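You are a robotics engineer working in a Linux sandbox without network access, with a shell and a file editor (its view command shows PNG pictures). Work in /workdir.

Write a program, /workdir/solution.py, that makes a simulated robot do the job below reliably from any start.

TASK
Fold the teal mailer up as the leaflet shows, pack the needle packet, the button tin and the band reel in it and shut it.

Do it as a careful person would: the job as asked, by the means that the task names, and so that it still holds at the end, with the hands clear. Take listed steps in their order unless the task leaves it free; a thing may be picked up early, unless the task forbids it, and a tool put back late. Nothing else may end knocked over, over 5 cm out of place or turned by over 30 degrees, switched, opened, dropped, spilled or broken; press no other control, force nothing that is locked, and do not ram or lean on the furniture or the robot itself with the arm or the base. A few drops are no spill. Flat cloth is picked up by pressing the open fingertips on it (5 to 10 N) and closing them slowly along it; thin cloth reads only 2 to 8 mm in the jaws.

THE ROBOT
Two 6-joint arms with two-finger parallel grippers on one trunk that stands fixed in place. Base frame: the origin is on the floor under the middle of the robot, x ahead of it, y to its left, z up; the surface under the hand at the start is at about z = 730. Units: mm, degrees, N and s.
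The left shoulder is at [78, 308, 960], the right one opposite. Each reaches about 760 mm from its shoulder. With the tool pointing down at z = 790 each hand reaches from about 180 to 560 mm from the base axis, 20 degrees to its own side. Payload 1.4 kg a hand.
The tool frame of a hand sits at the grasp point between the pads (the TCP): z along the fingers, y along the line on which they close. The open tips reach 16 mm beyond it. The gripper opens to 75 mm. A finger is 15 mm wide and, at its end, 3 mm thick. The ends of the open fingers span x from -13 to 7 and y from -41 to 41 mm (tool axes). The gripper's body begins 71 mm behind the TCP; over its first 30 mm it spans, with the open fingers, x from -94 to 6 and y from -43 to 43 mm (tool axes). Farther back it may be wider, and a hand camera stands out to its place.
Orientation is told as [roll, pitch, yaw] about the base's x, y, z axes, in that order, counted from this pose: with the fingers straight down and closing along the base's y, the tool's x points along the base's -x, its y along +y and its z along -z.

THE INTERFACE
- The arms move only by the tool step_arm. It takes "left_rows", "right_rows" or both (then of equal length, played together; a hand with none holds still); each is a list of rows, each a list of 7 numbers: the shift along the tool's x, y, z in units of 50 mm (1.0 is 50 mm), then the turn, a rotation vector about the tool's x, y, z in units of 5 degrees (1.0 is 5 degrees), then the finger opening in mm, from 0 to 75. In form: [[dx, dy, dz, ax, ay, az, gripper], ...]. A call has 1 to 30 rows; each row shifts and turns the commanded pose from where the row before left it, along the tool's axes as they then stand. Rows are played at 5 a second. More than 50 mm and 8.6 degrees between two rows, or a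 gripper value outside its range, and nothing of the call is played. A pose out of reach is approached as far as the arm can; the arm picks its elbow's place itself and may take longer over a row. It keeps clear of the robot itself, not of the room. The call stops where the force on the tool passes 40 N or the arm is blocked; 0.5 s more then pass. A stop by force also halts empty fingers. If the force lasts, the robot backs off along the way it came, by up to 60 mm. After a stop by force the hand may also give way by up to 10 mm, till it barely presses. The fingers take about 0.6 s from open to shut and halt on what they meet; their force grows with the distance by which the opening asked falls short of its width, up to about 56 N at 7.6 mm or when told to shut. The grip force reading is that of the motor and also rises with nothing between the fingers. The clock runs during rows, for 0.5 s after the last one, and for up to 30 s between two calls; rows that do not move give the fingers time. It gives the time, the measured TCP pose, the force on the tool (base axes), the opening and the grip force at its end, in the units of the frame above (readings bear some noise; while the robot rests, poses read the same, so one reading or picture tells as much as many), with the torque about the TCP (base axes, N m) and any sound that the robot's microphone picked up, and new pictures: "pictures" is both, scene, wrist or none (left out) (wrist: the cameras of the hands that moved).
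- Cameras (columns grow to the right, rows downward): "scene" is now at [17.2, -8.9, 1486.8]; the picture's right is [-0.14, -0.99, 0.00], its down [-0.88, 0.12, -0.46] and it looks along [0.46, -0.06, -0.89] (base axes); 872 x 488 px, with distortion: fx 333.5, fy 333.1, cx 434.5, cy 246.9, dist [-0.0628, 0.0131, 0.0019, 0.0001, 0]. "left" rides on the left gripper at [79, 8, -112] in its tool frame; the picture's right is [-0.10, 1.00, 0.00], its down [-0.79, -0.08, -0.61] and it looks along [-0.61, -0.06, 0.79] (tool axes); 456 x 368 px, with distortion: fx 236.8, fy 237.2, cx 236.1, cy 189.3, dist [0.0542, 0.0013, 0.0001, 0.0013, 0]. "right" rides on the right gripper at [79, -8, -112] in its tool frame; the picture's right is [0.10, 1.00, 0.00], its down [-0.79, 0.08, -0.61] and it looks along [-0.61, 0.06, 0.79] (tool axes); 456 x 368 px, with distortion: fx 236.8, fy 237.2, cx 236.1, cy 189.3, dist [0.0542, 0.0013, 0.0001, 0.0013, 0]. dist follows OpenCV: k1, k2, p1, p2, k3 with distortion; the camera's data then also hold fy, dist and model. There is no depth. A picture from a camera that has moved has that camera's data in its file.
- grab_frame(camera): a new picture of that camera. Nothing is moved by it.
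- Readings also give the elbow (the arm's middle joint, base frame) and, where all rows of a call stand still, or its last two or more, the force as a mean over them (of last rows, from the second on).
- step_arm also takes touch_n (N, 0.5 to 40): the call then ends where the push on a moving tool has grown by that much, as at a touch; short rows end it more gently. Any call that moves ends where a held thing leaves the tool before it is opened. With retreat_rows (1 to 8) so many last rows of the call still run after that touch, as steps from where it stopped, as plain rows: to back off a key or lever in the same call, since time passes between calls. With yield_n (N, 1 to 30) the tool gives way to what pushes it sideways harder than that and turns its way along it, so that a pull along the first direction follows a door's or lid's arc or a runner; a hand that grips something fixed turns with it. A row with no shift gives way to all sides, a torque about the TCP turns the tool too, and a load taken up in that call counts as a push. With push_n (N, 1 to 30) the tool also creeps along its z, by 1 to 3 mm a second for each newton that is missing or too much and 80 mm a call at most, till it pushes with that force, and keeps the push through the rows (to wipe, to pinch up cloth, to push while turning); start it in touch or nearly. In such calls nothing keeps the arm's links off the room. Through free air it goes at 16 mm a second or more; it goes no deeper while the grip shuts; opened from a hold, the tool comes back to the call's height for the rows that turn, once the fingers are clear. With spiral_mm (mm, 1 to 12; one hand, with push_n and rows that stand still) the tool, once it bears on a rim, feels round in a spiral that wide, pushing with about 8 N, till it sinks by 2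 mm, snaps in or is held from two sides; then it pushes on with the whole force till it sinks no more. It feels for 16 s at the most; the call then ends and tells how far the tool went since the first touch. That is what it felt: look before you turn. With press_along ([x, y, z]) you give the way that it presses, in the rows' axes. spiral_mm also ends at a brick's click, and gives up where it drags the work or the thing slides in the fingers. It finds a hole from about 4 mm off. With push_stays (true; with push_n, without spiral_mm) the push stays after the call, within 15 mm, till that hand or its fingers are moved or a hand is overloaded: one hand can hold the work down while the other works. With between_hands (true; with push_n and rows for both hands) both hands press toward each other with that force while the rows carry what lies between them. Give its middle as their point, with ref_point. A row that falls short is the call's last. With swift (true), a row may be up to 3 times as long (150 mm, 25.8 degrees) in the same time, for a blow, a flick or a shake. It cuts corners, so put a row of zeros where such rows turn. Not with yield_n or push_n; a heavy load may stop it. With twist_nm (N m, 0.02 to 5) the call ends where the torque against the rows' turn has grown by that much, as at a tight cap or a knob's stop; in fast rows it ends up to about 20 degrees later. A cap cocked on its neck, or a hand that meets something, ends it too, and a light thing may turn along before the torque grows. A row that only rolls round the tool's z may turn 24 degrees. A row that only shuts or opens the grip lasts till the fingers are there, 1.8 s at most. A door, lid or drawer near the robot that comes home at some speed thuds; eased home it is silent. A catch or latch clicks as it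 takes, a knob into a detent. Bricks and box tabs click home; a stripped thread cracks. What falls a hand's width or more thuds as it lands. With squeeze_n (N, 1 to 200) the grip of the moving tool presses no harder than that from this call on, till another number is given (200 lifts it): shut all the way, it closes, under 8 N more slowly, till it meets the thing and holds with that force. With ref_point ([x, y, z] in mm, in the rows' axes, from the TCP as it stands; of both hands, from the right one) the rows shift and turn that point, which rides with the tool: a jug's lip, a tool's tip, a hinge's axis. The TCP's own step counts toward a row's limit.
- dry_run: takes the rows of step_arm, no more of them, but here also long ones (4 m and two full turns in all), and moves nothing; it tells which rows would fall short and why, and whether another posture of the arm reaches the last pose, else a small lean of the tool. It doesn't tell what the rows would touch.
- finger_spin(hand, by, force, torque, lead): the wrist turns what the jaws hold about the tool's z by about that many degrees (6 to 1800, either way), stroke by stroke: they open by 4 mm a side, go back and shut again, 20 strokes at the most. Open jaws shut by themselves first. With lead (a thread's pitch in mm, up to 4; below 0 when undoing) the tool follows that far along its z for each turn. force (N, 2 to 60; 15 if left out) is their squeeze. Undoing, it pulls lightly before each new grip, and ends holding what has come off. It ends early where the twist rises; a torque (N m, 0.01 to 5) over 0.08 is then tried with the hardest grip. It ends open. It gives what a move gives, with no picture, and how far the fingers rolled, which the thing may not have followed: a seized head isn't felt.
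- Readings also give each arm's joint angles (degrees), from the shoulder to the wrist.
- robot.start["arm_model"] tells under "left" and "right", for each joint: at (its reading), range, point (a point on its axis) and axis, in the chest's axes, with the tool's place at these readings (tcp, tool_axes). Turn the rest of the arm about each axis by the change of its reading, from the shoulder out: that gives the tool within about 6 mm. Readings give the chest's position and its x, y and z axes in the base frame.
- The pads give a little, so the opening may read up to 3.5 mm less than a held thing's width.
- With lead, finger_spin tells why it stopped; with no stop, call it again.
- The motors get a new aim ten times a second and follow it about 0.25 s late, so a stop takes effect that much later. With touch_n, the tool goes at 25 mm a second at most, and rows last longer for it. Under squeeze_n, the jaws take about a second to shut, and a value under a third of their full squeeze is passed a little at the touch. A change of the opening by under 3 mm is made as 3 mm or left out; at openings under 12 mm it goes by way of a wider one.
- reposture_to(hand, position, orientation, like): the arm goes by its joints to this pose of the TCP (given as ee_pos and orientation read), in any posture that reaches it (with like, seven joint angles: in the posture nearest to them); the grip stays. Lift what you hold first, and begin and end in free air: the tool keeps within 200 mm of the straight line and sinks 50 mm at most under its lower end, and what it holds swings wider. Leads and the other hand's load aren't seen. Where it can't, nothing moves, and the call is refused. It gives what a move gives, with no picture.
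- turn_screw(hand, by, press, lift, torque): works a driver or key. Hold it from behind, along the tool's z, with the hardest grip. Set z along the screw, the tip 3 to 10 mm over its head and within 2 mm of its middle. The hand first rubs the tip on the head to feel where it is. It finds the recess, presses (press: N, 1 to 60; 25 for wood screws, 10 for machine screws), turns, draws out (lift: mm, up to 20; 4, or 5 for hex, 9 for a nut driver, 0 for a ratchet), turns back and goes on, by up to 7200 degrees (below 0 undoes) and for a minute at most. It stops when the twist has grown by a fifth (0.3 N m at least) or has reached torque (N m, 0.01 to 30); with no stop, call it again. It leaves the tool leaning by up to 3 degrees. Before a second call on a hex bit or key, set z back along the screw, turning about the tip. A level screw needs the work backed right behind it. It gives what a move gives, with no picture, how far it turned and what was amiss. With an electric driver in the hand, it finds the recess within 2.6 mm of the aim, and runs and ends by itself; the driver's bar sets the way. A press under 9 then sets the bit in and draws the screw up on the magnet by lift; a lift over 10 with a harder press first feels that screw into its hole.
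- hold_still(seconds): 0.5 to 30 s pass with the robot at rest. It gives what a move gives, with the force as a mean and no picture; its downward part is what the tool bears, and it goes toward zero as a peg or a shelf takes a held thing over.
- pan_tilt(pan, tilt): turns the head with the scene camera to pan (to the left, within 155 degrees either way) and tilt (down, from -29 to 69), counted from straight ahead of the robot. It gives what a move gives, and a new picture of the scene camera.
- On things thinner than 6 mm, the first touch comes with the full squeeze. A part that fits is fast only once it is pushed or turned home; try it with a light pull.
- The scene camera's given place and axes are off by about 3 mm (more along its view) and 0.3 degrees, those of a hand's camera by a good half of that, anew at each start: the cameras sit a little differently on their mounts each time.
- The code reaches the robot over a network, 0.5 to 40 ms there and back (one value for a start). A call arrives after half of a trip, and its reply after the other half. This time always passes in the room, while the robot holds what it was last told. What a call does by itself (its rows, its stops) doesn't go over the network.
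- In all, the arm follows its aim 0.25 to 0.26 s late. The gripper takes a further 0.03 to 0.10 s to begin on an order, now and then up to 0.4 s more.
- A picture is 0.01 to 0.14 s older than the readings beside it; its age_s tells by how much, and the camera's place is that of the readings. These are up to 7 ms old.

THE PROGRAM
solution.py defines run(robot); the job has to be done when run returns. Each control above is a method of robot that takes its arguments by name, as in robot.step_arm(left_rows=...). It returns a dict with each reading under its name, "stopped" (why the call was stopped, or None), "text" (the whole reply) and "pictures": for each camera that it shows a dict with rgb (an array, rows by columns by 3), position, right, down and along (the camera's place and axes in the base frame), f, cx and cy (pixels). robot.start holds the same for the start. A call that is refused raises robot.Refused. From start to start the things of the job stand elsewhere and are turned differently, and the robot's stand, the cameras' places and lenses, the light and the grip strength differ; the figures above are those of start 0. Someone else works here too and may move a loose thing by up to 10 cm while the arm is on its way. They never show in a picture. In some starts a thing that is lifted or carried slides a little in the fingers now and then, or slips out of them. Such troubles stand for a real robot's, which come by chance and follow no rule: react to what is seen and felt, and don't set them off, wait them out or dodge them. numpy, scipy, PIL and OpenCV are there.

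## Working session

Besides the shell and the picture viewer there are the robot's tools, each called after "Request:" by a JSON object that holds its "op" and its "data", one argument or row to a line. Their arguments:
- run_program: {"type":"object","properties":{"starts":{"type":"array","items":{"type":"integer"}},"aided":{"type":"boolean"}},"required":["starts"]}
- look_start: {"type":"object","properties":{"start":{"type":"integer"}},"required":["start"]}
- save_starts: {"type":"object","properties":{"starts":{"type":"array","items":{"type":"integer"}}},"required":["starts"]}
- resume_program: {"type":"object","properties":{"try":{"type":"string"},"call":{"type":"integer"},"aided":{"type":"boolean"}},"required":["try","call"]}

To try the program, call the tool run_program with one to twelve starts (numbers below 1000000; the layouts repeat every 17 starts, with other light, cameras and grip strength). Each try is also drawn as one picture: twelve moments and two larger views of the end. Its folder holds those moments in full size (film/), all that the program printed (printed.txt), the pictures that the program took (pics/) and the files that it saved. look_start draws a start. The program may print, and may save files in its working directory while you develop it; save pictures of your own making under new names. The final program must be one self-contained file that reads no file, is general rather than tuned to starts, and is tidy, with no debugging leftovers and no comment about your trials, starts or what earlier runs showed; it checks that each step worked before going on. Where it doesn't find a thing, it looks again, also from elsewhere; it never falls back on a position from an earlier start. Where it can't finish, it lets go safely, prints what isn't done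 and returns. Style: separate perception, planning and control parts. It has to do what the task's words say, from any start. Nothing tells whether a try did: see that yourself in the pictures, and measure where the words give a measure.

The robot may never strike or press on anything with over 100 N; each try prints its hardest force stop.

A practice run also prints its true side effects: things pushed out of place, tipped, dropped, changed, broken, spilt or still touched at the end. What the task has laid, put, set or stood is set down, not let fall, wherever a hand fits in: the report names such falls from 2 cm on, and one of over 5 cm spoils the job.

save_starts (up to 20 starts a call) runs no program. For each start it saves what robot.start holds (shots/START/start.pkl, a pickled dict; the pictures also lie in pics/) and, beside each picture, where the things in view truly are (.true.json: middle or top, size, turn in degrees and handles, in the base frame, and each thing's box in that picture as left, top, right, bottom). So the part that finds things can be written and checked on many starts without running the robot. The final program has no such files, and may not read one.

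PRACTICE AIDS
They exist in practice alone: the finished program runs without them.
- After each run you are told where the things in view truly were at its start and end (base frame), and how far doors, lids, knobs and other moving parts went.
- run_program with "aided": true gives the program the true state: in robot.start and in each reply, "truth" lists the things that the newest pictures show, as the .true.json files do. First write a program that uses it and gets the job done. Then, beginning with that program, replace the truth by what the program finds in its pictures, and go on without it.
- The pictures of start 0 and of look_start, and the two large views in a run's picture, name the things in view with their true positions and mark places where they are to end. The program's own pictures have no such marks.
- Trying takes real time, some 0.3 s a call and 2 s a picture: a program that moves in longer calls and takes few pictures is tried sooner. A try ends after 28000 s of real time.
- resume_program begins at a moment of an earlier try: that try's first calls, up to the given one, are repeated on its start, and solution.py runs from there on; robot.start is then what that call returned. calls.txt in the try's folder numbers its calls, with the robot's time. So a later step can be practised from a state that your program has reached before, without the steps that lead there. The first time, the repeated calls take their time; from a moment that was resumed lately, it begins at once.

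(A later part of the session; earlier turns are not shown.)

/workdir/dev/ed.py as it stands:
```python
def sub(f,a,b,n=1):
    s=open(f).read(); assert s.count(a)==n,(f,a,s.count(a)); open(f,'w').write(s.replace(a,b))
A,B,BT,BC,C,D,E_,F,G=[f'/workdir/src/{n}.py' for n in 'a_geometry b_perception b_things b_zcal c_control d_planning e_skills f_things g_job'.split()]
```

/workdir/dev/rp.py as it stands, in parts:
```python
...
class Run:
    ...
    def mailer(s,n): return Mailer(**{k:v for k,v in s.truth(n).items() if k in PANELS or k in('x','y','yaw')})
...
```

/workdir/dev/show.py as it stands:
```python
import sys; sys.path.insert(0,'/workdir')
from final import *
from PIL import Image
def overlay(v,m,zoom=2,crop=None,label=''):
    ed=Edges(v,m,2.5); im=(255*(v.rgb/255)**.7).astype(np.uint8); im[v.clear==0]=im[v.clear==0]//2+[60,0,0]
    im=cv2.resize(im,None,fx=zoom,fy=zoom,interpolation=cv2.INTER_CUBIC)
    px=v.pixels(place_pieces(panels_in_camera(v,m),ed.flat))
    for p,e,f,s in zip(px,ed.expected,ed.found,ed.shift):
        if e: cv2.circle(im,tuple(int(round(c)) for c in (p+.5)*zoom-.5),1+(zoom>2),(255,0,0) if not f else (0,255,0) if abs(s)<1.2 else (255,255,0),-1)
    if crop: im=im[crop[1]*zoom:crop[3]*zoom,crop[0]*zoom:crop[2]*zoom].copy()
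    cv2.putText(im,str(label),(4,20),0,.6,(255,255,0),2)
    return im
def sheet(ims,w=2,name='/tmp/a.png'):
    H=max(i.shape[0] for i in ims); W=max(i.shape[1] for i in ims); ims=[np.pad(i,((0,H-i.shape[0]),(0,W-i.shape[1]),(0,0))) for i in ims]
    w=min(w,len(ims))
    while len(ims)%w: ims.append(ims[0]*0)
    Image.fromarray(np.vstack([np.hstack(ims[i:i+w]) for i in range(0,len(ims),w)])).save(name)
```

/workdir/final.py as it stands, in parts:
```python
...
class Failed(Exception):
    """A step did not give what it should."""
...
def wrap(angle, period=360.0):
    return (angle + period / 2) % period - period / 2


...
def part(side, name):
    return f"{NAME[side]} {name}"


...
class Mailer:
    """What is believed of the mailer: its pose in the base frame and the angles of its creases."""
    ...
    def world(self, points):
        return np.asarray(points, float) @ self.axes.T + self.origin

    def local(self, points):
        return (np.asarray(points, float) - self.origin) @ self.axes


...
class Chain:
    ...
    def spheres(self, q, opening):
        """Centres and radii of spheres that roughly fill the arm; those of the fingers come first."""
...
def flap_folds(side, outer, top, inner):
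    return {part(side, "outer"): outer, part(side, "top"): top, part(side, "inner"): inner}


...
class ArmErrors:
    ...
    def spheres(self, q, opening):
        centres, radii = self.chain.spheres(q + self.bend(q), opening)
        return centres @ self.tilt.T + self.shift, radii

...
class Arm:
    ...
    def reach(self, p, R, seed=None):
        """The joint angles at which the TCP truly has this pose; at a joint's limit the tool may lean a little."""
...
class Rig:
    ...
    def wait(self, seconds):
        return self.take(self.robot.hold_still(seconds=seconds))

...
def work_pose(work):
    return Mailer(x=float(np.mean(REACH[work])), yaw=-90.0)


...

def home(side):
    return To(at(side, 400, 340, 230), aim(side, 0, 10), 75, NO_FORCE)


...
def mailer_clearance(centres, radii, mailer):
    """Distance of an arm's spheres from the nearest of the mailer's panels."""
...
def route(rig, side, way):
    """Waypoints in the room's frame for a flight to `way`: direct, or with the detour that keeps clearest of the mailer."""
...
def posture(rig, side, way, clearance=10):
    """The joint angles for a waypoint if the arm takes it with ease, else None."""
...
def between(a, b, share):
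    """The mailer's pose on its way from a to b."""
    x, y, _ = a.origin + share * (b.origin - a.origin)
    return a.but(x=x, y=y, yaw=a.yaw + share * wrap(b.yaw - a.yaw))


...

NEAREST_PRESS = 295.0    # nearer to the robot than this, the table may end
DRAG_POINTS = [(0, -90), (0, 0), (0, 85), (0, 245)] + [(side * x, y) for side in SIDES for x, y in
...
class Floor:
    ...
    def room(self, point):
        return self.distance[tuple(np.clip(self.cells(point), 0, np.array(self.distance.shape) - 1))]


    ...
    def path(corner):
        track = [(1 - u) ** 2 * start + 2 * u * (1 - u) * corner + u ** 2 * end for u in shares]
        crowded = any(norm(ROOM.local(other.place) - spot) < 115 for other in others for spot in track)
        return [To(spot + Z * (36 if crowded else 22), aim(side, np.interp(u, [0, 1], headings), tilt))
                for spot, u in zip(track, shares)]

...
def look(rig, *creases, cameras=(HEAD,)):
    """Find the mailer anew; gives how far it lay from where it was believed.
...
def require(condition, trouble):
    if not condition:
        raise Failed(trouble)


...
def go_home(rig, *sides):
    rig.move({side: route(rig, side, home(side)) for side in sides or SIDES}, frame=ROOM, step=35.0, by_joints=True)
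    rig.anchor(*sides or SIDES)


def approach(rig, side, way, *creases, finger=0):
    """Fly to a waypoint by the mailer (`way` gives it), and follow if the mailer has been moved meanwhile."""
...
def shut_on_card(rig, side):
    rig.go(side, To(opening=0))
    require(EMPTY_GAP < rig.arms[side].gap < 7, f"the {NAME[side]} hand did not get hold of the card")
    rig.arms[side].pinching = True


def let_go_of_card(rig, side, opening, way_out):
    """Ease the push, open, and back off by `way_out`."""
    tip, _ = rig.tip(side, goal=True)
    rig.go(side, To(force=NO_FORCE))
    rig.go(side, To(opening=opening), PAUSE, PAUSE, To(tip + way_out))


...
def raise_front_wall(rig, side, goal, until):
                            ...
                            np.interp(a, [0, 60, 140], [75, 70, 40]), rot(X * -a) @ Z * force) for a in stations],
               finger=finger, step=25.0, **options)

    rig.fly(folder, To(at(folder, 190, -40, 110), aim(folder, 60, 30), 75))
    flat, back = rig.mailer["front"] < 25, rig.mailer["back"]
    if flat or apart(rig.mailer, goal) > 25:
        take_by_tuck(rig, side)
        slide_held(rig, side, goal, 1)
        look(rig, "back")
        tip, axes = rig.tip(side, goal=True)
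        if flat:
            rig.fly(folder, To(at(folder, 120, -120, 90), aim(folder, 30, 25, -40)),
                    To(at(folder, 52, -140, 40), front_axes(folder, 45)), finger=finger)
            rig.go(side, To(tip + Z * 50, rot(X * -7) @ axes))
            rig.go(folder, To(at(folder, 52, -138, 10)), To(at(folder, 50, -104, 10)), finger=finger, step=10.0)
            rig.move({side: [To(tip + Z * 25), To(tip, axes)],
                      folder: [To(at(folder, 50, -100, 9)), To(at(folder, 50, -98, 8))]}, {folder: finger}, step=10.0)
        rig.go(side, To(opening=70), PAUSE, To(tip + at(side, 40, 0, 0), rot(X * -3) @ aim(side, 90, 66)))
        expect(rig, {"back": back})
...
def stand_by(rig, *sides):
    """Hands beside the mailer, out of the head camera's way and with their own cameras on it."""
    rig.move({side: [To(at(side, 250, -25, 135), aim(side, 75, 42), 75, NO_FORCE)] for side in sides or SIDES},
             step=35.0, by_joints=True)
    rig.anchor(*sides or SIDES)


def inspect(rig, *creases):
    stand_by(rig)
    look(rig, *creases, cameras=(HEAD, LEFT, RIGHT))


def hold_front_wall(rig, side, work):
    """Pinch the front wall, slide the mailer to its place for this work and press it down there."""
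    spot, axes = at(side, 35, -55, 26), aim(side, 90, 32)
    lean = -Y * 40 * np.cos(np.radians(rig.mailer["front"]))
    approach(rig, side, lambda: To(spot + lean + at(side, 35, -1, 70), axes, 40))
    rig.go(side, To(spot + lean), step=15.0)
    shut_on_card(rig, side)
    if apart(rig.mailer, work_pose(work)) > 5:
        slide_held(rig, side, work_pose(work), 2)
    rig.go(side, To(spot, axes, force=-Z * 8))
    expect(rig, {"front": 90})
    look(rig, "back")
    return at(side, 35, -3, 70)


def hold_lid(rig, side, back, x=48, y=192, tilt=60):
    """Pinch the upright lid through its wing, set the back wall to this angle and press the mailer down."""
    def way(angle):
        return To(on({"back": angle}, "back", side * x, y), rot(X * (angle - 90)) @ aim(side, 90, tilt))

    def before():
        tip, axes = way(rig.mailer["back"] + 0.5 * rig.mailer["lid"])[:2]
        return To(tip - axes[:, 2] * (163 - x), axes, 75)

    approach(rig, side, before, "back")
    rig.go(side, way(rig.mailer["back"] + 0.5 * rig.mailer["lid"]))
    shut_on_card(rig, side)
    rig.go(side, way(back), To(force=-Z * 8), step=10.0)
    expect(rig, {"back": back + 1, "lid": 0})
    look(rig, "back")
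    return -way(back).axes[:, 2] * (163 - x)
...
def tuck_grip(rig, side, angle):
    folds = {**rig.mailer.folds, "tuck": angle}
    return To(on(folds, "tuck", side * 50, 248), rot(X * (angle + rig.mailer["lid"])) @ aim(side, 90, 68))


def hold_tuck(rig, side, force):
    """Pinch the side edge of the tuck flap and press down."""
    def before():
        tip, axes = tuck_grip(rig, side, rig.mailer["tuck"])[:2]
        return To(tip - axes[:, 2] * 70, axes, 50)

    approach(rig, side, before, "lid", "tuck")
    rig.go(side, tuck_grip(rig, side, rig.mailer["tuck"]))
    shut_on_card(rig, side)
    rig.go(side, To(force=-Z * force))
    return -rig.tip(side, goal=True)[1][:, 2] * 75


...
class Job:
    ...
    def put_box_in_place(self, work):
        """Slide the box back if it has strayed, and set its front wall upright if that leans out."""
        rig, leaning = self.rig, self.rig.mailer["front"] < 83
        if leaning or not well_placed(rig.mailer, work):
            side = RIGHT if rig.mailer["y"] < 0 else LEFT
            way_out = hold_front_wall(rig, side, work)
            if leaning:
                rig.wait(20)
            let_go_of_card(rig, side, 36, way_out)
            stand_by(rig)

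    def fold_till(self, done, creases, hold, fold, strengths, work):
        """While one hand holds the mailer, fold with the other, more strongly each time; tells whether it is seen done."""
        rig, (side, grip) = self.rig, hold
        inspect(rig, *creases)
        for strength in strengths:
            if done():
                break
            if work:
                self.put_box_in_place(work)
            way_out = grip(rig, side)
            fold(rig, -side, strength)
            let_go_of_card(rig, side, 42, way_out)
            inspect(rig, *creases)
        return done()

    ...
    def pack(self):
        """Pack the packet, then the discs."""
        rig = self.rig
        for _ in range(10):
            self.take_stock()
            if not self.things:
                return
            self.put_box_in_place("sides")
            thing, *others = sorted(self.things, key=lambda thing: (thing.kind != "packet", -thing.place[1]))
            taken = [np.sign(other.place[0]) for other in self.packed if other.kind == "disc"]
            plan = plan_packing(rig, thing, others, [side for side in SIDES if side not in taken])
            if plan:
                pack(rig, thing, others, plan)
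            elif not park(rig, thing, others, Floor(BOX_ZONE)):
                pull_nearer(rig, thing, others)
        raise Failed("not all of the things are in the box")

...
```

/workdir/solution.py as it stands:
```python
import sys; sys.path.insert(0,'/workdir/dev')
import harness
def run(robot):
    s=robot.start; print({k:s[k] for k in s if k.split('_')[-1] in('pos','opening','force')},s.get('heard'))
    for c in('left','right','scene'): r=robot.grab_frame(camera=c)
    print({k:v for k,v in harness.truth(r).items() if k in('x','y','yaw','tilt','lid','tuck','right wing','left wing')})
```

View /tmp/a.png

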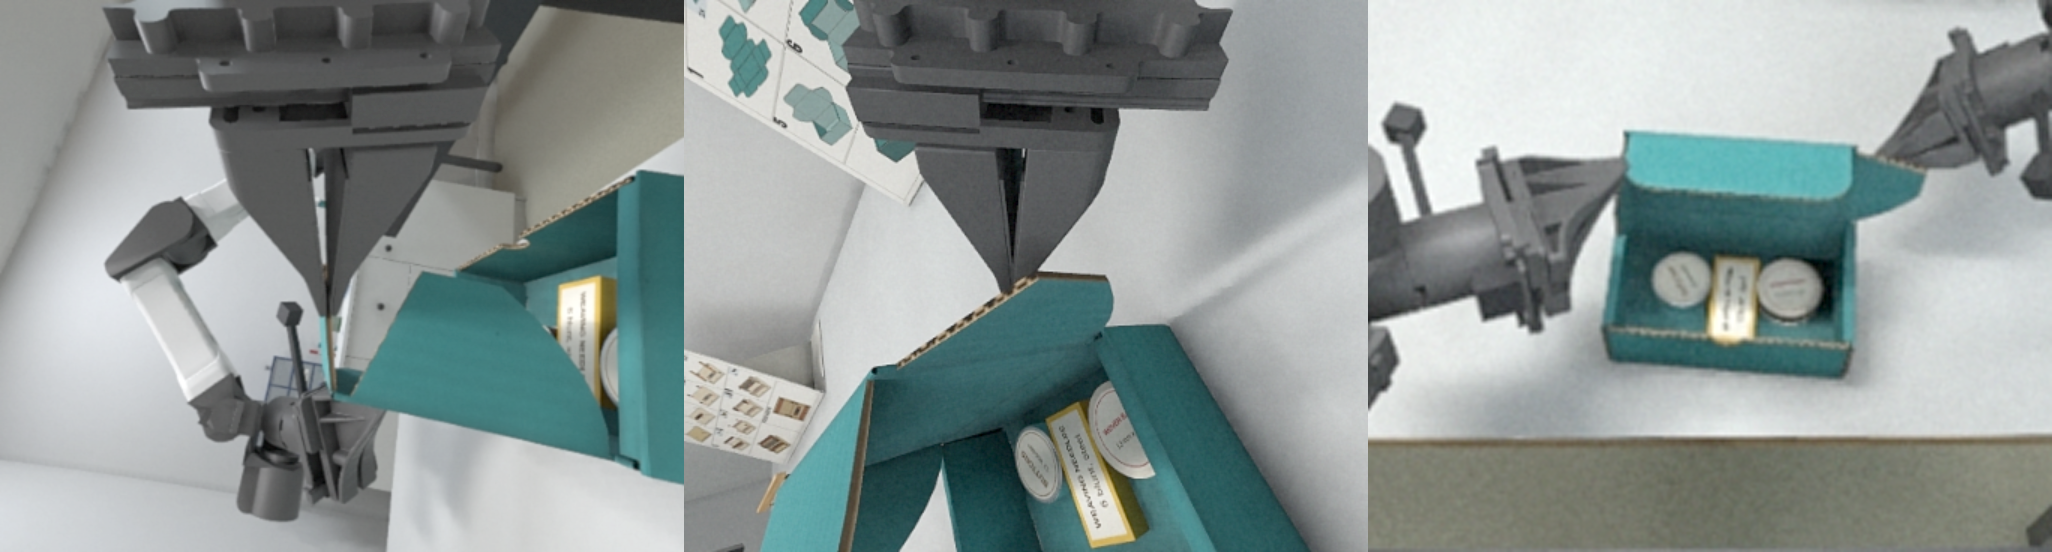

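```bash
cd /workdir; cp dev/solution_092.py solution.py; sed -n 1,246p src/a_geometry.py
```

```text
"""Fold the teal mailer, pack the three things into it and shut it.

Parts: geometry (card and arm models), perception (model fits to pictures, arm
calibration), control (soft-joint motion), planning (where things go), skills and the job.
Units are mm, degrees and N.  The mailer's frame has X along its front wall, Y toward
the lid and Z up from the table; a side is +1 (right) or -1 (left).
"""
import collections
import functools
import itertools
import re

import cv2
import numpy as np
from scipy.optimize import least_squares

# ----------------------------------------------------------------------------- geometry

TABLE = 730.0
X, Y, Z = np.eye(3)
NO_FORCE = np.zeros(3)
LEFT, HEAD, RIGHT = -1, 0, 1
SIDES = (LEFT, RIGHT)
NAME = {LEFT: "left", HEAD: "scene", RIGHT: "right"}


class Failed(Exception):
    """A step did not give what it should."""


def rot(vector):
    """Rotation matrix of a rotation vector in degrees."""
    return cv2.Rodrigues(np.radians(np.asarray(vector, float)))[0]


def rot_vector(matrix):
    """Rotation vector in degrees of a rotation matrix."""
    sine = np.array([matrix[2, 1] - matrix[1, 2], matrix[0, 2] - matrix[2, 0], matrix[1, 0] - matrix[0, 1]]) / 2
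    if np.trace(matrix) > 2.99:
        return np.degrees(sine * (1 + sine @ sine / 6))
    return np.degrees(cv2.Rodrigues(np.ascontiguousarray(matrix))[0].ravel())


def norm(vector):
    return float(np.linalg.norm(vector))


def unit(vector):
    return np.asarray(vector, float) / norm(vector)


def wrap(angle, period=360.0):
    return (angle + period / 2) % period - period / 2


def at(side, x, y, z):
    """A point or vector given for the right side, mirrored for the left."""
    return np.array([side * x, y, z], float)


FINGERS_DOWN = np.diag([-1.0, 1.0, -1.0])


def aim(side, heading, tilt, roll=0.0, lean=0.0):
    """Tool axes in the mailer's frame, given for the right hand and mirrored for the left.

    The fingers are tilted from straight down toward the heading (0 is +Y, 90 is inward).
    """
    return (rot(Z * (side * heading + 90)) @ rot(-Y * tilt) @ rot(X * side * lean)
            @ FINGERS_DOWN @ rot(Z * side * roll))


def _panels():
    """name: (parent, a point of the crease, outward direction, convex outline) of the flat blank."""
    def both(half):
        return half + [(-x, y) for x, y in half[::-1]]

    panels = {
        "base": (None, (0, 0), (1, 0), both([(93, -54), (93, 54)])),
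        "front": ("base", (0, -54), (0, -1), both([(90, -116.7), (90, -54)])),
        "back": ("base", (0, 54), (0, 1), both([(90, 54), (90, 117)])),
        "lid": ("back", (0, 117), (0, 1), both([(82, 117), (82, 221.5)])),
        "tuck": ("lid", (0, 221.5), (0, 1),
                 both([(76.5, 221.5), (76.5, 255), (74, 265), (68, 272.5), (58, 276.5), (50, 277)])),
    }
    ear = [(90, 57.3), (135, 57.3), (139, 61), (139, 98.5), (113, 113), (90, 114.5)]
    right = {
        "front ear": ("front", 90, [(x, -y) for x, y in ear]),
        "back ear": ("back", 90, ear),
        "wing": ("lid", 82, [(82, 119.5), (95, 122.5), (105, 128.5), (120.5, 142.6), (134.7, 163), (134.7, 195.6),
                             (82, 214.2)]),
        "outer": ("base", 93, [(93, -54.5), (156, -54.5), (156, 54.5), (93, 54.5)]),
        "top": ("outer", 156, [(156, -50.5), (163, -50.5), (163, 50.5), (156, 50.5)]),
        "inner": ("top", 163, [(163, -50.5), (222.3, -47.5), (222.3, 47.5), (163, 50.5)]),
    }
    for side in SIDES:
        for name, (parent, crease, outline) in right.items():
            parent = part(side, parent) if parent in right else parent
            panels[part(side, name)] = (parent, (side * crease, 0), (side, 0), [(side * x, y) for x, y in outline])
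    return panels


def part(side, name):
    return f"{NAME[side]} {name}"


PANELS = _panels()
HALF_CARD = 1.5
THUMB_NOTCH = 11.0
TUCK_CREASE = PANELS["tuck"][1][1]


def panel_frames(folds):
    """name: (R, t) taking flat coordinates (height from mid-card) to the mailer's frame."""
    frames = {}
    for name, (parent, crease, outward, _) in PANELS.items():
        if parent is None:
            frames[name] = (np.eye(3), Z * HALF_CARD)
            continue
        turn = rot(np.array([outward[1], -outward[0], 0]) * folds.get(name, 0.0))
        crease = np.array([*crease, 0.0])
        R, t = frames[parent]
        frames[name] = (R @ turn, t + R @ (crease - turn @ crease))
    return frames


def on(folds, name, x, y, out=0.0):
    """Flat point (x, y) of a panel, `out` mm from mid-card toward the outside, in the mailer's frame."""
    R, t = panel_frames(folds)[name]
    return R @ [x, y, -out] + t


class Mailer:
    """What is believed of the mailer: its pose in the base frame and the angles of its creases."""

    POSE = ("x", "y", "z", "roll", "pitch", "yaw")

    def __init__(self, **values):
        self.values = {"x": 0.0, "y": 0.0, "z": TABLE, "roll": 0.0, "pitch": 0.0, "yaw": 0.0, **values}
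        v = self.values
        self.origin = np.array([v["x"], v["y"], v["z"]], float)
        self.yaw = v["yaw"]
        self.axes = rot(Z * v["yaw"]) @ rot([v["roll"], v["pitch"], 0.0])
        self.folds = {name: angle for name, angle in v.items() if name not in self.POSE}

    def __getitem__(self, name):
        return self.values.get(name, 0.0)

    def but(self, changes=None, **more):
        return Mailer(**{**self.values, **(changes or {}), **more})

    def world(self, points):
        return np.asarray(points, float) @ self.axes.T + self.origin

    def local(self, points):
        return (np.asarray(points, float) - self.origin) @ self.axes


ROOM = Mailer(yaw=-90.0)    # a frame on the table's plane under the robot: X to the right, Y ahead

JOINTS = [0, 1, 3, 4, 5, 6]
WRIST_CENTRE = np.array([-44.0, 0.0, -167.0])
TIP = 16.0
PLATFORM_EDGE, PLATFORM_TOP = 173.0, 853.0
FINGER_SPHERES = 16


class Chain:
    """Forward and inverse kinematics of one arm, from the robot's arm model."""

    def __init__(self, start, side):
        model = start["arm_model"][NAME[side]]
        chest = np.array(start["chest position"], float)
        self.side = side
        self.zero = np.array(model["at"], float)[JOINTS]
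        self.range = np.array(model["range"], float)[JOINTS]
        self.points = np.array(model["point"], float)[JOINTS] + chest
        self.axes = np.array([unit(axis) for axis in np.array(model["axis"], float)[JOINTS]])
        self.tcp = np.array(model["tcp"], float) + chest
        u, _, vt = np.linalg.svd(np.array(model["tool_axes"], float).T)
        self.tool = u @ vt

    def links(self, q):
        """TCP, tool axes, and a point and the axis of each joint."""
        R, t, points, axes = np.eye(3), np.zeros(3), [], []
        for point, axis, angle in zip(self.points, self.axes, q - self.zero):
            points.append(R @ point + t)
            axes.append(R @ axis)
            turn = rot(axis * angle)
            t = t + R @ (point - turn @ point)
            R = R @ turn
        return R @ self.tcp + t, R @ self.tool, np.array(points), np.array(axes)

    def pose(self, q):
        return self.links(q)[:2]

    def solve(self, p, R, seed=None):
        """Joint angles for a TCP pose, near the seed or in the usual posture, and the error left."""
        if seed is None:
            wrist = p + R @ WRIST_CENTRE - self.points[0]
            seed = [self.side * np.degrees(np.arctan2(wrist[1], wrist[0])), 30, 70, 30, 90, 0]
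        q = np.array(seed, float)
        for _ in range(60):
            p_now, R_now, points, axes = self.links(q)
            error = np.r_[p - p_now, 3 * rot_vector(R @ R_now.T)]
            if np.abs(error).max() < 0.02:
                break
            jacobian = np.vstack([np.radians(np.cross(axes, p_now - points)).T, 3 * axes.T])
            step = np.linalg.solve(jacobian.T @ jacobian + 1e-3 * np.eye(6), jacobian.T @ error)
            q += step * min(1.0, 20 / np.abs(step).max())
        return q, norm(error)

    def margin(self, q):
        """Degrees to the nearest joint limit."""
        return float(np.minimum(q - self.range[:, 0], self.range[:, 1] - q).min())

    def gravity(self, q):
        """Torque in N m that the arm's own weight puts on each joint."""
        _, R, points, axes = self.links(q)
        masses = [(1, 1.3, (points[1] + points[2]) / 2), (2, 1.0, (points[2] + points[3]) / 2),
                  (3, 0.45, points[3]), (4, 0.4, points[4]), (5, 0.75, points[5] + R[:, 2] * 50)]
        torque = np.zeros(6)
        for link, mass, centre in masses:
            arms, ax = centre - points[:link + 1], axes[:link + 1]
            torque[:link + 1] += 9.81e-3 * mass * (arms[:, 0] * ax[:, 1] - arms[:, 1] * ax[:, 0])
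        return torque

    def spheres(self, q, opening):
        """Centres and radii of spheres that roughly fill the arm; those of the fingers come first."""
        p, R, points, axes = self.links(q)
        finger = [(0, 12, 3), (-2, -4, 4), (-16, -6, 3), (-2, -25, 7), (-30, -25, 6), (-4, -52, 11),
                  (-45, -50, 11), (-86, -62, 11)]
        hand = [(x, f * (opening / 2 + r), z, r) for x, z, r in finger for f in (-1, 1)]
        hand += [(x, y, -80, 12) for x in (-80, -44, -6) for y in (-31, 31)]
        hand += [(-44, 0, z, 31) for z in (-95, -125, -155, -185)]
        hand += [(79, -8 * self.side, -112, 17), (50, 0, -112, 8), (20, 0, -112, 8)]
        hand = np.array(hand, float)
        wrist = p + R @ WRIST_CENTRE
        ahead = unit(points[4] - wrist)
        up = np.cross(axes[3], ahead)
        up *= np.sign(up @ (points[3] - wrist))
        arm = [(*(wrist + ahead * 45), 31), (*(wrist + ahead * 68), 31), (*(wrist + ahead * 50 + up * 40), 28)]
        arm += [(*(points[3] + axes[3] * a), 33) for a in (-15, 15)]
        arm += [(*(points[2] + (points[3] - points[2]) * u), 38) for u in (0.8, 0.6, 0.4, 0.2)]
        arm = np.array(arm)
        return np.vstack([hand[:, :3] @ R.T + p, arm[:, :3]]), np.r_[hand[:, 3], arm[:, 3]]
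```

```bash
cd /workdir; python3 dev/rp.py 093_start318 183 222 | cut -c1-130; python3 - <<'E'
import sys; sys.path.insert(0,'/workdir/dev')
from rp import *
r=Run('093_start317'); rig=r.rig
for tuck in(56,62,66,72):
  for opening in(50,34,30,27,24):
    rig.mailer=Mailer(x=380,yaw=-90,back=90,front=90,lid=0,tuck=tuck,**{'left wing':91})
    tip,axes=tuck_grip(rig,LEFT,tuck)[:2]; out=[]
    for dz in(-8,-4,0,4,8):
        c=99
        for back in np.linspace(0,70,15):
            R=rig.mailer.axes@axes; q=rig.arms[LEFT].reach(rig.mailer.world(tip-axes[:,2]*back+Z*dz)-R[:,2]*TIP,R)
            c=min(c,mailer_clearance(*rig.arms[LEFT].errors.spheres(q,opening),rig.mailer))
        out.append(c)
    print(tuck,opening,np.array(out))
E
```

```text
183 press_wall_over:1525 l [ 33.5 -17.2  36.3] e[ 3.6 -0.2  1.1] F[-0.3  2.6 -3.7] o41
184 press_wall_over:1527 l [ 34.8 -13.4  33.1] e[4.9 0.6 1.5] F[-0.5  4.1 -8. ] o41
185 press_wall_over:1527 l [ 35.4 -12.3  31.8] e[5.5 1.7 0.3] F[-1.1  4.  -9.4] o41
186 press_wall_over:1527 l [ 36.5 -11.7  31.2] e[ 6.6  2.3 -0.4] F[ -1.    5.1 -12.2] o41
187 press_wall_over:1527 l [ 36.6 -11.6  29.5] e[ 6.7  2.4 -2.1] F[ -1.5   5.  -13.9] o41
188 press_wall_over:1531 l [ 33.2 -12.7  34. ] e[3.3 2.4 1.1] F[-1.7  0.3 -0.6] o41
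189 press_wall_over:1532 
190 sweep:1604 l [ 31.5 -51.8  52.6] e[-3.5  5.2  1.2] F[-0.3 -1.3  2.4] o59
191 sweep:1604 l [ 34.  -71.   46.3] e[-0.9  3.  -1.1] F[-0.6 -2.   2.5] o66
192 raise_front_wall:1651 l [-199.3  -59.9  127.1] e[ 0.7  0.2 -2.9] F[-0.7 -0.7  1.7] o66
193 lift_off:1435 r [175.3   2.1  73.3] e[ 0.3  2.3 -1.7] F[-0.3  0.2 -1.1] o73
194 look:1389  scene
195 raise_front_wall:1610 l [-191.7  -40.1  108. ] e[-1.7 -0.  -2. ] F[ 0.4  0.4 -0.6] o75
196 raise_front_wall:1626 r [150.8  -0.2 117.7] e[ 0.8 -0.2 -2.3] F[ 0.1 -0.2 -0.2] o54
197 raise_front_wall:1640 l [ -54.9 -149.8   45.9] e[-2.8  0.2 -4. ] F[-1.2 -3.5  4.3] o75
198 raise_front_wall:1642 r [175.4   0.3  52.1] e[ 0.4  0.4 -0.8] F[-0.3  0.4 -1.3] o73
199 approach:1421 r [175.3   0.3  52.2] e[ 0.3  0.4 -0.8] F[-0.3  0.4 -1.3] o73
200 look:1389  scene
201 press_down:1431 r [175.4  -2.2   5.3] e[ 0.4 -2.1  0.3] F[ -0.1   0.1 -22. ] o72
202 sweep:1604 l [ 34.7 -73.6  45.4] e[-0.3  1.9 -1.3] F[-1.1 -2.4  2.6] o66
203 sweep:1604 l [ 33.3 -54.8  50.8] e[-1.6  5.7 -0.3] F[-1.  -1.8  2.3] o60
204 sweep:1604 l [ 33.3 -46.8  55.9] e[-1.6  8.5  4.4] F[-0.7 -0.8  2.3] o57
205 sweep:1604 l [ 34.4 -41.3  51.7] e[-0.6  1.   1.6] F[ 0.4  1.4 -0.5] o51
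206 sweep:1604 l [ 35.4 -28.1  48.4] e[0.5 2.  2.9] F[ 0.5  1.  -1.7] o48
207 sweep:1604 l [ 36.1 -18.9  40.6] e[1.1 0.6 2.9] F[-0.1 -0.1 -1.8] o40
208 press_wall_over:1525 l [ 36.4 -20.6  35.8] e[ 6.4 -3.5  0.6] F[-0.8 -0.3 -3.6] o40
209 press_wall_over:1527 l [ 37.3 -18.1  33.9] e[ 7.3 -5.6  4.5] F[  0.9   4.5 -11.7] o40
210 press_wall_over:1527 l [ 38.1 -16.7  31.8] e[ 8.1 -4.2  2.4] F[  0.1   3.9 -12.6] o40
211 press_wall_over:1527 l [ 38.2 -16.5  30.4] e[ 8.2 -4.   1. ] F[ -0.    4.5 -15. ] o40
212 press_wall_over:1527 l [ 38.9 -16.6  29.1] e[ 9.  -4.1 -0.3] F[ -0.4   5.  -17.1] o39
213 press_wall_over:1527 l [ 39.5 -15.8  28.4] e[ 9.6 -3.4 -1. ] F[ -0.5   5.5 -19.4] o39
214 press_wall_over:1527 l [ 39.1 -16.2  26.1] e[ 9.2 -3.7 -3.3] F[ -1.    5.6 -21.2] o42
215 press_wall_over:1527 
216 get_clear:2355 l [40.9 10.6 46.5] e[ 0.3 -0.2  0.2] F[-0.   0.1 -0.1] o42 | r [172.1  -0.2   6.2] e[ 0.1  0.1 -0.1] F[ 0.1 -0.
217 get_clear:2360 l [41.6 13.4 48.8] e[1.  2.6 2.6] F[ 0.1 -0.1 -0.7] o67 | r [172.1  -0.2   6.2] e[ 0.1  0.1 -0.1] F[ 0.1 -0.1  
218 get_clear:2366 l [  7.5 -37.5 104. ] e[ -6.2  -9.2 -13.7] F[ 1.7  3.3 -0.2] o67
219 get_clear:2366 r [218.1 -20.4  73.7] e[ 5.1 -6.9 -7.9] F[-0.9  0.5  2.9] o73
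220 go_home:1414 l [-395.5 -136.6  239.7] e[-0.9  0.2  9.7] F[ -0.9   3.1 -18.6] o75 | r [402.  -85.7 234.5] e[-1.5 -3.   4.5] F[-
221 anchor:931 
222 anchor:931 
56 50 [ 8.1 11.6 15.2 18.9 16.9]
56 34 [ 8.8 12.1 15.5 12.2  8.9]
56 30 [ 6.8 10.1 13.5 10.2  6.9]
56 27 [ 5.3  8.6 12.   8.7  5.4]
56 24 [ 3.8  7.1 10.5  7.2  3.9]
62 50 [ 3.1  6.5 10.  13.6 16.5]
62 34 [ 8.  11.5 15.1 12.   8.5]
62 30 [ 6.4  9.9 13.5 10.   6.5]
62 27 [ 4.9  8.4 12.   8.5  5. ]
62 24 [ 3.4  6.9 10.5  7.   3.5]
66 50 [ 0.2  3.2  6.5 10.  13.6]
66 34 [ 4.9  8.4 11.9 11.9  8.2]
66 30 [ 6.2  9.7 13.3  9.9  6.2]
66 27 [ 4.7  8.3 12.   8.4  4.7]
66 24 [ 3.2  6.8 10.5  6.9  3.2]
72 50 [-3.9 -1.   1.6  4.8  8.2]
72 34 [ 0.7  3.7  7.1 10.6  7.9]
72 30 [1.9 5.1 8.6 9.7 5.9]
72 27 [2.9 6.2 9.7 8.2 4.4]
72 24 [ 2.9  6.7 10.5  6.7  2.9]
```

```bash
cd /workdir; cat > dev/stray.py <<'E'
import sys; sys.path.insert(0,'/workdir/dev')
from rp import *
r=Run('093_start317'); rig=r.rig
base=Mailer(x=380,yaw=-90,back=90,front=90,lid=0,tuck=66,**{'left wing':0},**flap_folds(LEFT,*LATCHED),**flap_folds(RIGHT,*LATCHED),**{part(s,w+' ear'):90 for s in SIDES for w in('front','back')})
def test(m,side,tilt,x):
    spot,axes=at(side,x,-55,26),aim(side,90,tilt); c=99
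    for pose,p in [(m,spot+at(side,35,-1,70)),(m,spot),(between(m,work_pose('sides'),.5),spot),(between(m,work_pose('sides'),1),spot)]:
        q=posture(rig,side,To(ROOM.local(pose.world(p)),ROOM.axes.T@pose.axes@axes,40),0)
        if q is None: return np.nan
        ce,ra=rig.arms[side].errors.spheres(q,40); c=min(c,mailer_clearance(ce[10:],ra[10:],pose))
    return c
for psi in(0,-20,-35,-55,-75):
  for x,y in((380,0),(325,45),(325,-60),(470,80),(470,-80)):
    m=base.but(x=x,y=y,yaw=-90+psi)
    print(psi,x,y,*[np.array([test(m,s,t,35) for t in(45,32,20,8)]).round() for s in(RIGHT,LEFT)])
E
python3 dev/stray.py
```

```text
0 380 0 [ 0.  5.  5. -3.] [ 0.  5.  5. -2.]
0 325 45 [ 0.  5.  5. -3.] [ 0.  5.  5. -2.]
0 325 -60 [ 0.  3.  5. -3.] [ 0.  5.  5. -2.]
0 470 80 [ 0.  5.  5. -3.] [ 0. -4. -2. -7.]
0 470 -80 [ 0. -5. -2. -7.] [ 0.  5.  5. -3.]
-20 380 0 [ 0.  5.  5. -3.] [ 0. -7. -4. -8.]
-20 325 45 [ 0.  5.  5. -3.] [ 0. -7. -3. -8.]
-20 325 -60 [ 0.  5.  5. -3.] [ 0. -1.  1. -6.]
-20 470 80 [ 0.  5.  5. -3.] [ 0. -6. -9. -9.]
-20 470 -80 [ 0.  5.  5. -3.] [ 0. -6. -3. -8.]
-35 380 0 [ 0.  5.  5. -3.] [nan -6. -9. -9.]
-35 325 45 [nan nan  5. -3.] [ nan  -6. -10.  -9.]
-35 325 -60 [nan nan  5. -3.] [ 0. -7. -5. -8.]
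-35 470 80 [ 0.  5.  5. -3.] [ nan  nan -16. -12.]
-35 470 -80 [ 0.  5.  5. -3.] [nan -6. -9. -9.]
-55 380 0 [nan  5.  5. -3.] [ nan  nan  nan -13.]
-55 325 45 [nan nan nan -3.] [nan nan nan nan]
-55 325 -60 [nan nan nan -3.] [ nan  nan -14. -10.]
-55 470 80 [ 0.  5.  5. nan] [nan nan nan nan]
-55 470 -80 [ 0.  5.  5. -3.] [nan nan nan nan]
-75 380 0 [nan  5.  5. -3.] [nan nan nan nan]
-75 325 45 [nan nan nan -3.] [nan nan nan nan]
-75 325 -60 [nan nan nan -3.] [nan nan nan nan]
-75 470 80 [ 0.  5.  5. nan] [nan nan nan nan]
-75 470 -80 [ 0.  5.  5. -3.] [nan nan nan nan]
```

```bash
cd /workdir; python3 - <<'E'
import glob,re,numpy as np
D=[]
for f in sorted(glob.glob('runs/0[7-9]*/out.txt')):
    prev=None
    for l in open(f):
        m=re.match(r'#(\d+) (\w+) \((-?\d+),(-?\d+),(-?\d+)\)',l)
        if m:
            p=np.array(list(map(float,m.groups()[2:])))
            if m[2]=='hold_lid' and prev is not None: D.append((np.hypot(*(p-prev)[:2])+2.5*abs(p[2]-prev[2]),f[5:-8],m[1]))
            prev=p
print(len(D),np.percentile([d[0] for d in D],[50,90,99]),sorted(D)[-6:])
E
cd dev; python3 - <<'E'
from ed import *
sub(D,'''def home(side):
''','''def astray(mailer):
    """Whether the box stands so far off that the hands cannot work round it as usual."""
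    return not 340 < mailer["x"] < 480 or abs(mailer["y"]) > 50 or abs(wrap(mailer.yaw + 90)) > 14


def in_room(mailer, way):
    """A waypoint that is given in the mailer's frame, in the room's."""
    return way._replace(tip=ROOM.local(mailer.world(way.tip)), axes=ROOM.axes.T @ mailer.axes @ way.axes)


def home(side):
''')
sub(D,'''NEAREST_PRESS = ''','''def front_hold(side, tilt, back_off=0.0):
    """The fingers astride the front wall, or on their way to it."""
    return To(at(side, 35, -55, 26) + at(side, 35, -1, 70) * back_off, aim(side, 90, tilt), 40)


def plan_fetch(rig, goal):
    """The hand and its tilt with which to take the box by its front wall and slide it to the goal; or None."""
    def clearance(option):
        side, gaps = option[0], [4.0]
        for share, back_off in ((0, 1), (0, 0), (0.5, 0), (1, 0)):
            pose = between(rig.mailer, goal, share)
            q = posture(rig, side, in_room(pose, front_hold(*option, back_off)), 0)
            if q is None:
                return -np.inf
            gaps.append(mailer_clearance(*rig.arms[side].errors.spheres(q, 40), pose))
        return min(gaps)

    best = max(((side, tilt) for tilt in (32, 20, 14, 8) for side in SIDES), key=clearance)
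    return best if clearance(best) > -8 else None


NEAREST_PRESS = ''')
sub(E_,'''def inspect(rig, *creases):
    stand_by(rig)
    look(rig, *creases, cameras=(HEAD, LEFT, RIGHT))


def hold_front_wall(rig, side, work):
    """Pinch the front wall, slide the mailer to its place for this work and press it down there."""
    spot, axes = at(side, 35, -55, 26), aim(side, 90, 32)
    lean = -Y * 40 * np.cos(np.radians(rig.mailer["front"]))
    approach(rig, side, lambda: To(spot + lean + at(side, 35, -1, 70), axes, 40))
    rig.go(side, To(spot + lean), step=15.0)
''','''def inspect(rig, *creases):
    """Look at the box from three sides.  If it is open and has strayed far, fetch it back first."""
    def strayed():
        return astray(rig.mailer) and rig.mailer["lid"] < 30

    for _ in range(3):
        if strayed():
            fetch_back(rig)
        stand_by(rig)
        look(rig, *creases, cameras=(HEAD, LEFT, RIGHT))
        if not strayed():
            return
    raise Failed("the box does not come back to its place")


def fetch_back(rig):
    go_home(rig)
    look(rig)
    plan = plan_fetch(rig, work_pose("sides"))
    require(plan, "the box is out of reach")
    side, tilt = plan
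    rig.fly(side, *route(rig, side, in_room(rig.mailer, front_hold(side, tilt, 1.5))), frame=ROOM)
    let_go_of_card(rig, side, *hold_front_wall(rig, side, "sides", tilt))


def hold_front_wall(rig, side, work, tilt=32):
    """Pinch the front wall, slide the mailer to its place for this work and press it down there.

    Like the other holds, it gives the opening and the way with which to let go.
    """
    (spot, axes, *_), above = front_hold(side, tilt), front_hold(side, tilt, 1)
    lean = -Y * 40 * np.cos(np.radians(rig.mailer["front"]))
    approach(rig, side, lambda: above._replace(tip=above.tip + lean))
    rig.go(side, To(spot + lean), step=15.0)
''')
sub(E_,'''    return at(side, 35, -3, 70)
''','''    return 40, at(side, 35, -3, 70)
''')
sub(E_,'''    look(rig, "back")
    return -way(back).axes[:, 2] * (163 - x)
''','''    require(look(rig, "back") < 30, "the hand has pushed the box away")
    return 42, -way(back).axes[:, 2] * (163 - x)
''')
sub(E_,'''    """Pinch the side edge of the tuck flap and press down."""
    def before():
        tip, axes = tuck_grip(rig, side, rig.mailer["tuck"])[:2]
        return To(tip - axes[:, 2] * 70, axes, 50)

    approach(rig, side, before, "lid", "tuck")
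    rig.go(side, tuck_grip(rig, side, rig.mailer["tuck"]))
    shut_on_card(rig, side)
    rig.go(side, To(force=-Z * force))
    return -rig.tip(side, goal=True)[1][:, 2] * 75
''','''    """Pinch the side edge of the tuck flap and press down.  Over a folded wing the lower finger has little room."""
    opening = 30 if rig.mailer[part(side, "wing")] > 45 else 46

    def before():
        tip, axes = tuck_grip(rig, side, rig.mailer["tuck"])[:2]
        return To(tip - axes[:, 2] * 70, axes, opening)

    approach(rig, side, before, "lid", "tuck")
    rig.go(side, tuck_grip(rig, side, rig.mailer["tuck"]))
    shut_on_card(rig, side)
    rig.go(side, To(force=-Z * force))
    before = rig.mailer
    look(rig, "lid", "tuck")
    require(side * before.local(rig.mailer.origin)[0] > -10, "the hand has pushed the box away")
    return opening, -rig.tip(side, goal=True)[1][:, 2] * 75
''')
sub(G,'''            way_out = hold_front_wall(rig, side, work)
            if leaning:
                rig.wait(20)
            let_go_of_card(rig, side, 36, way_out)
''','''            release = hold_front_wall(rig, side, work)
            if leaning:
                rig.wait(20)
            let_go_of_card(rig, side, *release)
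''')
sub(G,'''            way_out = grip(rig, side)
            fold(rig, -side, strength)
            let_go_of_card(rig, side, 42, way_out)
''','''            release = grip(rig, side)
            fold(rig, -side, strength)
            let_go_of_card(rig, side, *release)
''')
sub(G,'''            self.put_box_in_place("sides")
            thing, *others''','''            self.put_box_in_place("sides")
            thing, *others''')
E
grep -n "hold_tuck\|hold_front_wall\|hold_lid" /workdir/src/*.py
```

```text
165 [2.         4.73606798 7.70203182] [(np.float64(6.0), '079_start213', '301'), (np.float64(6.10555127546399), '077_start131', '267'), (np.float64(6.5), '093_start318', '360'), (np.float64(7.5990195135927845), '077_start131', '322'), (np.float64(7.885164807134504), '076_start21', '455'), (np.float64(9.5), '076_start21', '268')]
/workdir/src/e_skills.py:307:    let_go_of_card(rig, side, *hold_front_wall(rig, side, "sides", tilt))
/workdir/src/e_skills.py:310:def hold_front_wall(rig, side, work, tilt=32):
/workdir/src/e_skills.py:328:def hold_lid(rig, side, back, x=48, y=192, tilt=60):
/workdir/src/e_skills.py:469:def hold_tuck(rig, side, force):
/workdir/src/e_skills.py:493:    hold_tuck(rig, side, 0)
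/workdir/src/g_job.py:147:            release = hold_front_wall(rig, side, work)
/workdir/src/g_job.py:170:        grip, work = {"front": (functools.partial(hold_front_wall, work="front ears"), None),
/workdir/src/g_job.py:171:                      "back": (functools.partial(hold_lid, back=86), "sides")}[wall]
/workdir/src/g_job.py:181:                       (-side, functools.partial(hold_lid, back=90)), lambda rig, side, _: roll_flap(rig, side), range(3), "sides")
/workdir/src/g_job.py:224:                               (LEFT, functools.partial(hold_lid, back=90, x=69, y=165, tilt=70)), fold_tuck, (108, 116), "tuck"),
/workdir/src/g_job.py:230:                               (-side, functools.partial(hold_tuck, force=5)), fold_wing, (155, 161, 166), "lid"),
```

```bash
cd /workdir; ls; ls dev; wc -l src/*.py; diff solution.py dev/solution_092.py && echo same; ls runs | tail -20
```

```text
__pycache__
cache
dev
final.py
pics
runs
shots
solution.py
src
start0
__pycache__
bot2.py
box.py
brief.py
build.py
cal1.py
cal2.py
cal3.py
calposes.py
cals.py
cam.py
cmpteal.py
coll.py
discs.py
ed.py
ex.py
final_090.py
fit0.py
fit1.py
harness.py
items.py
itm.py
lib.py
mk.sh
moved.py
outl.py
ov.py
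pics.py
rp.py
scan.py
scan2.py
sheet.py
show.py
sight.py
sight2.py
sight3.py
slides.py
solution_090.py
solution_092.py
stray.py
stub.py
stub2.py
t1.py
t2.py
t3.py
t4.py
t5.py
t6.py
tealstat.py
top.py
   246 src/a_geometry.py
   344 src/b_perception.py
   137 src/b_things.py
    96 src/b_zcal.py
   249 src/c_control.py
   338 src/d_planning.py
   614 src/e_skills.py
   138 src/f_things.py
   300 src/g_job.py
  2462 total
same
090_start310
090_start311
091_start231
091_start309
092_start309
092_start312
092_start313
092_start314
092_start315
092_start316
092_start317
092_start318
092_start319
092_start320
092_start321
092_start322
093_start317
093_start318
094_start317
095_start317
```

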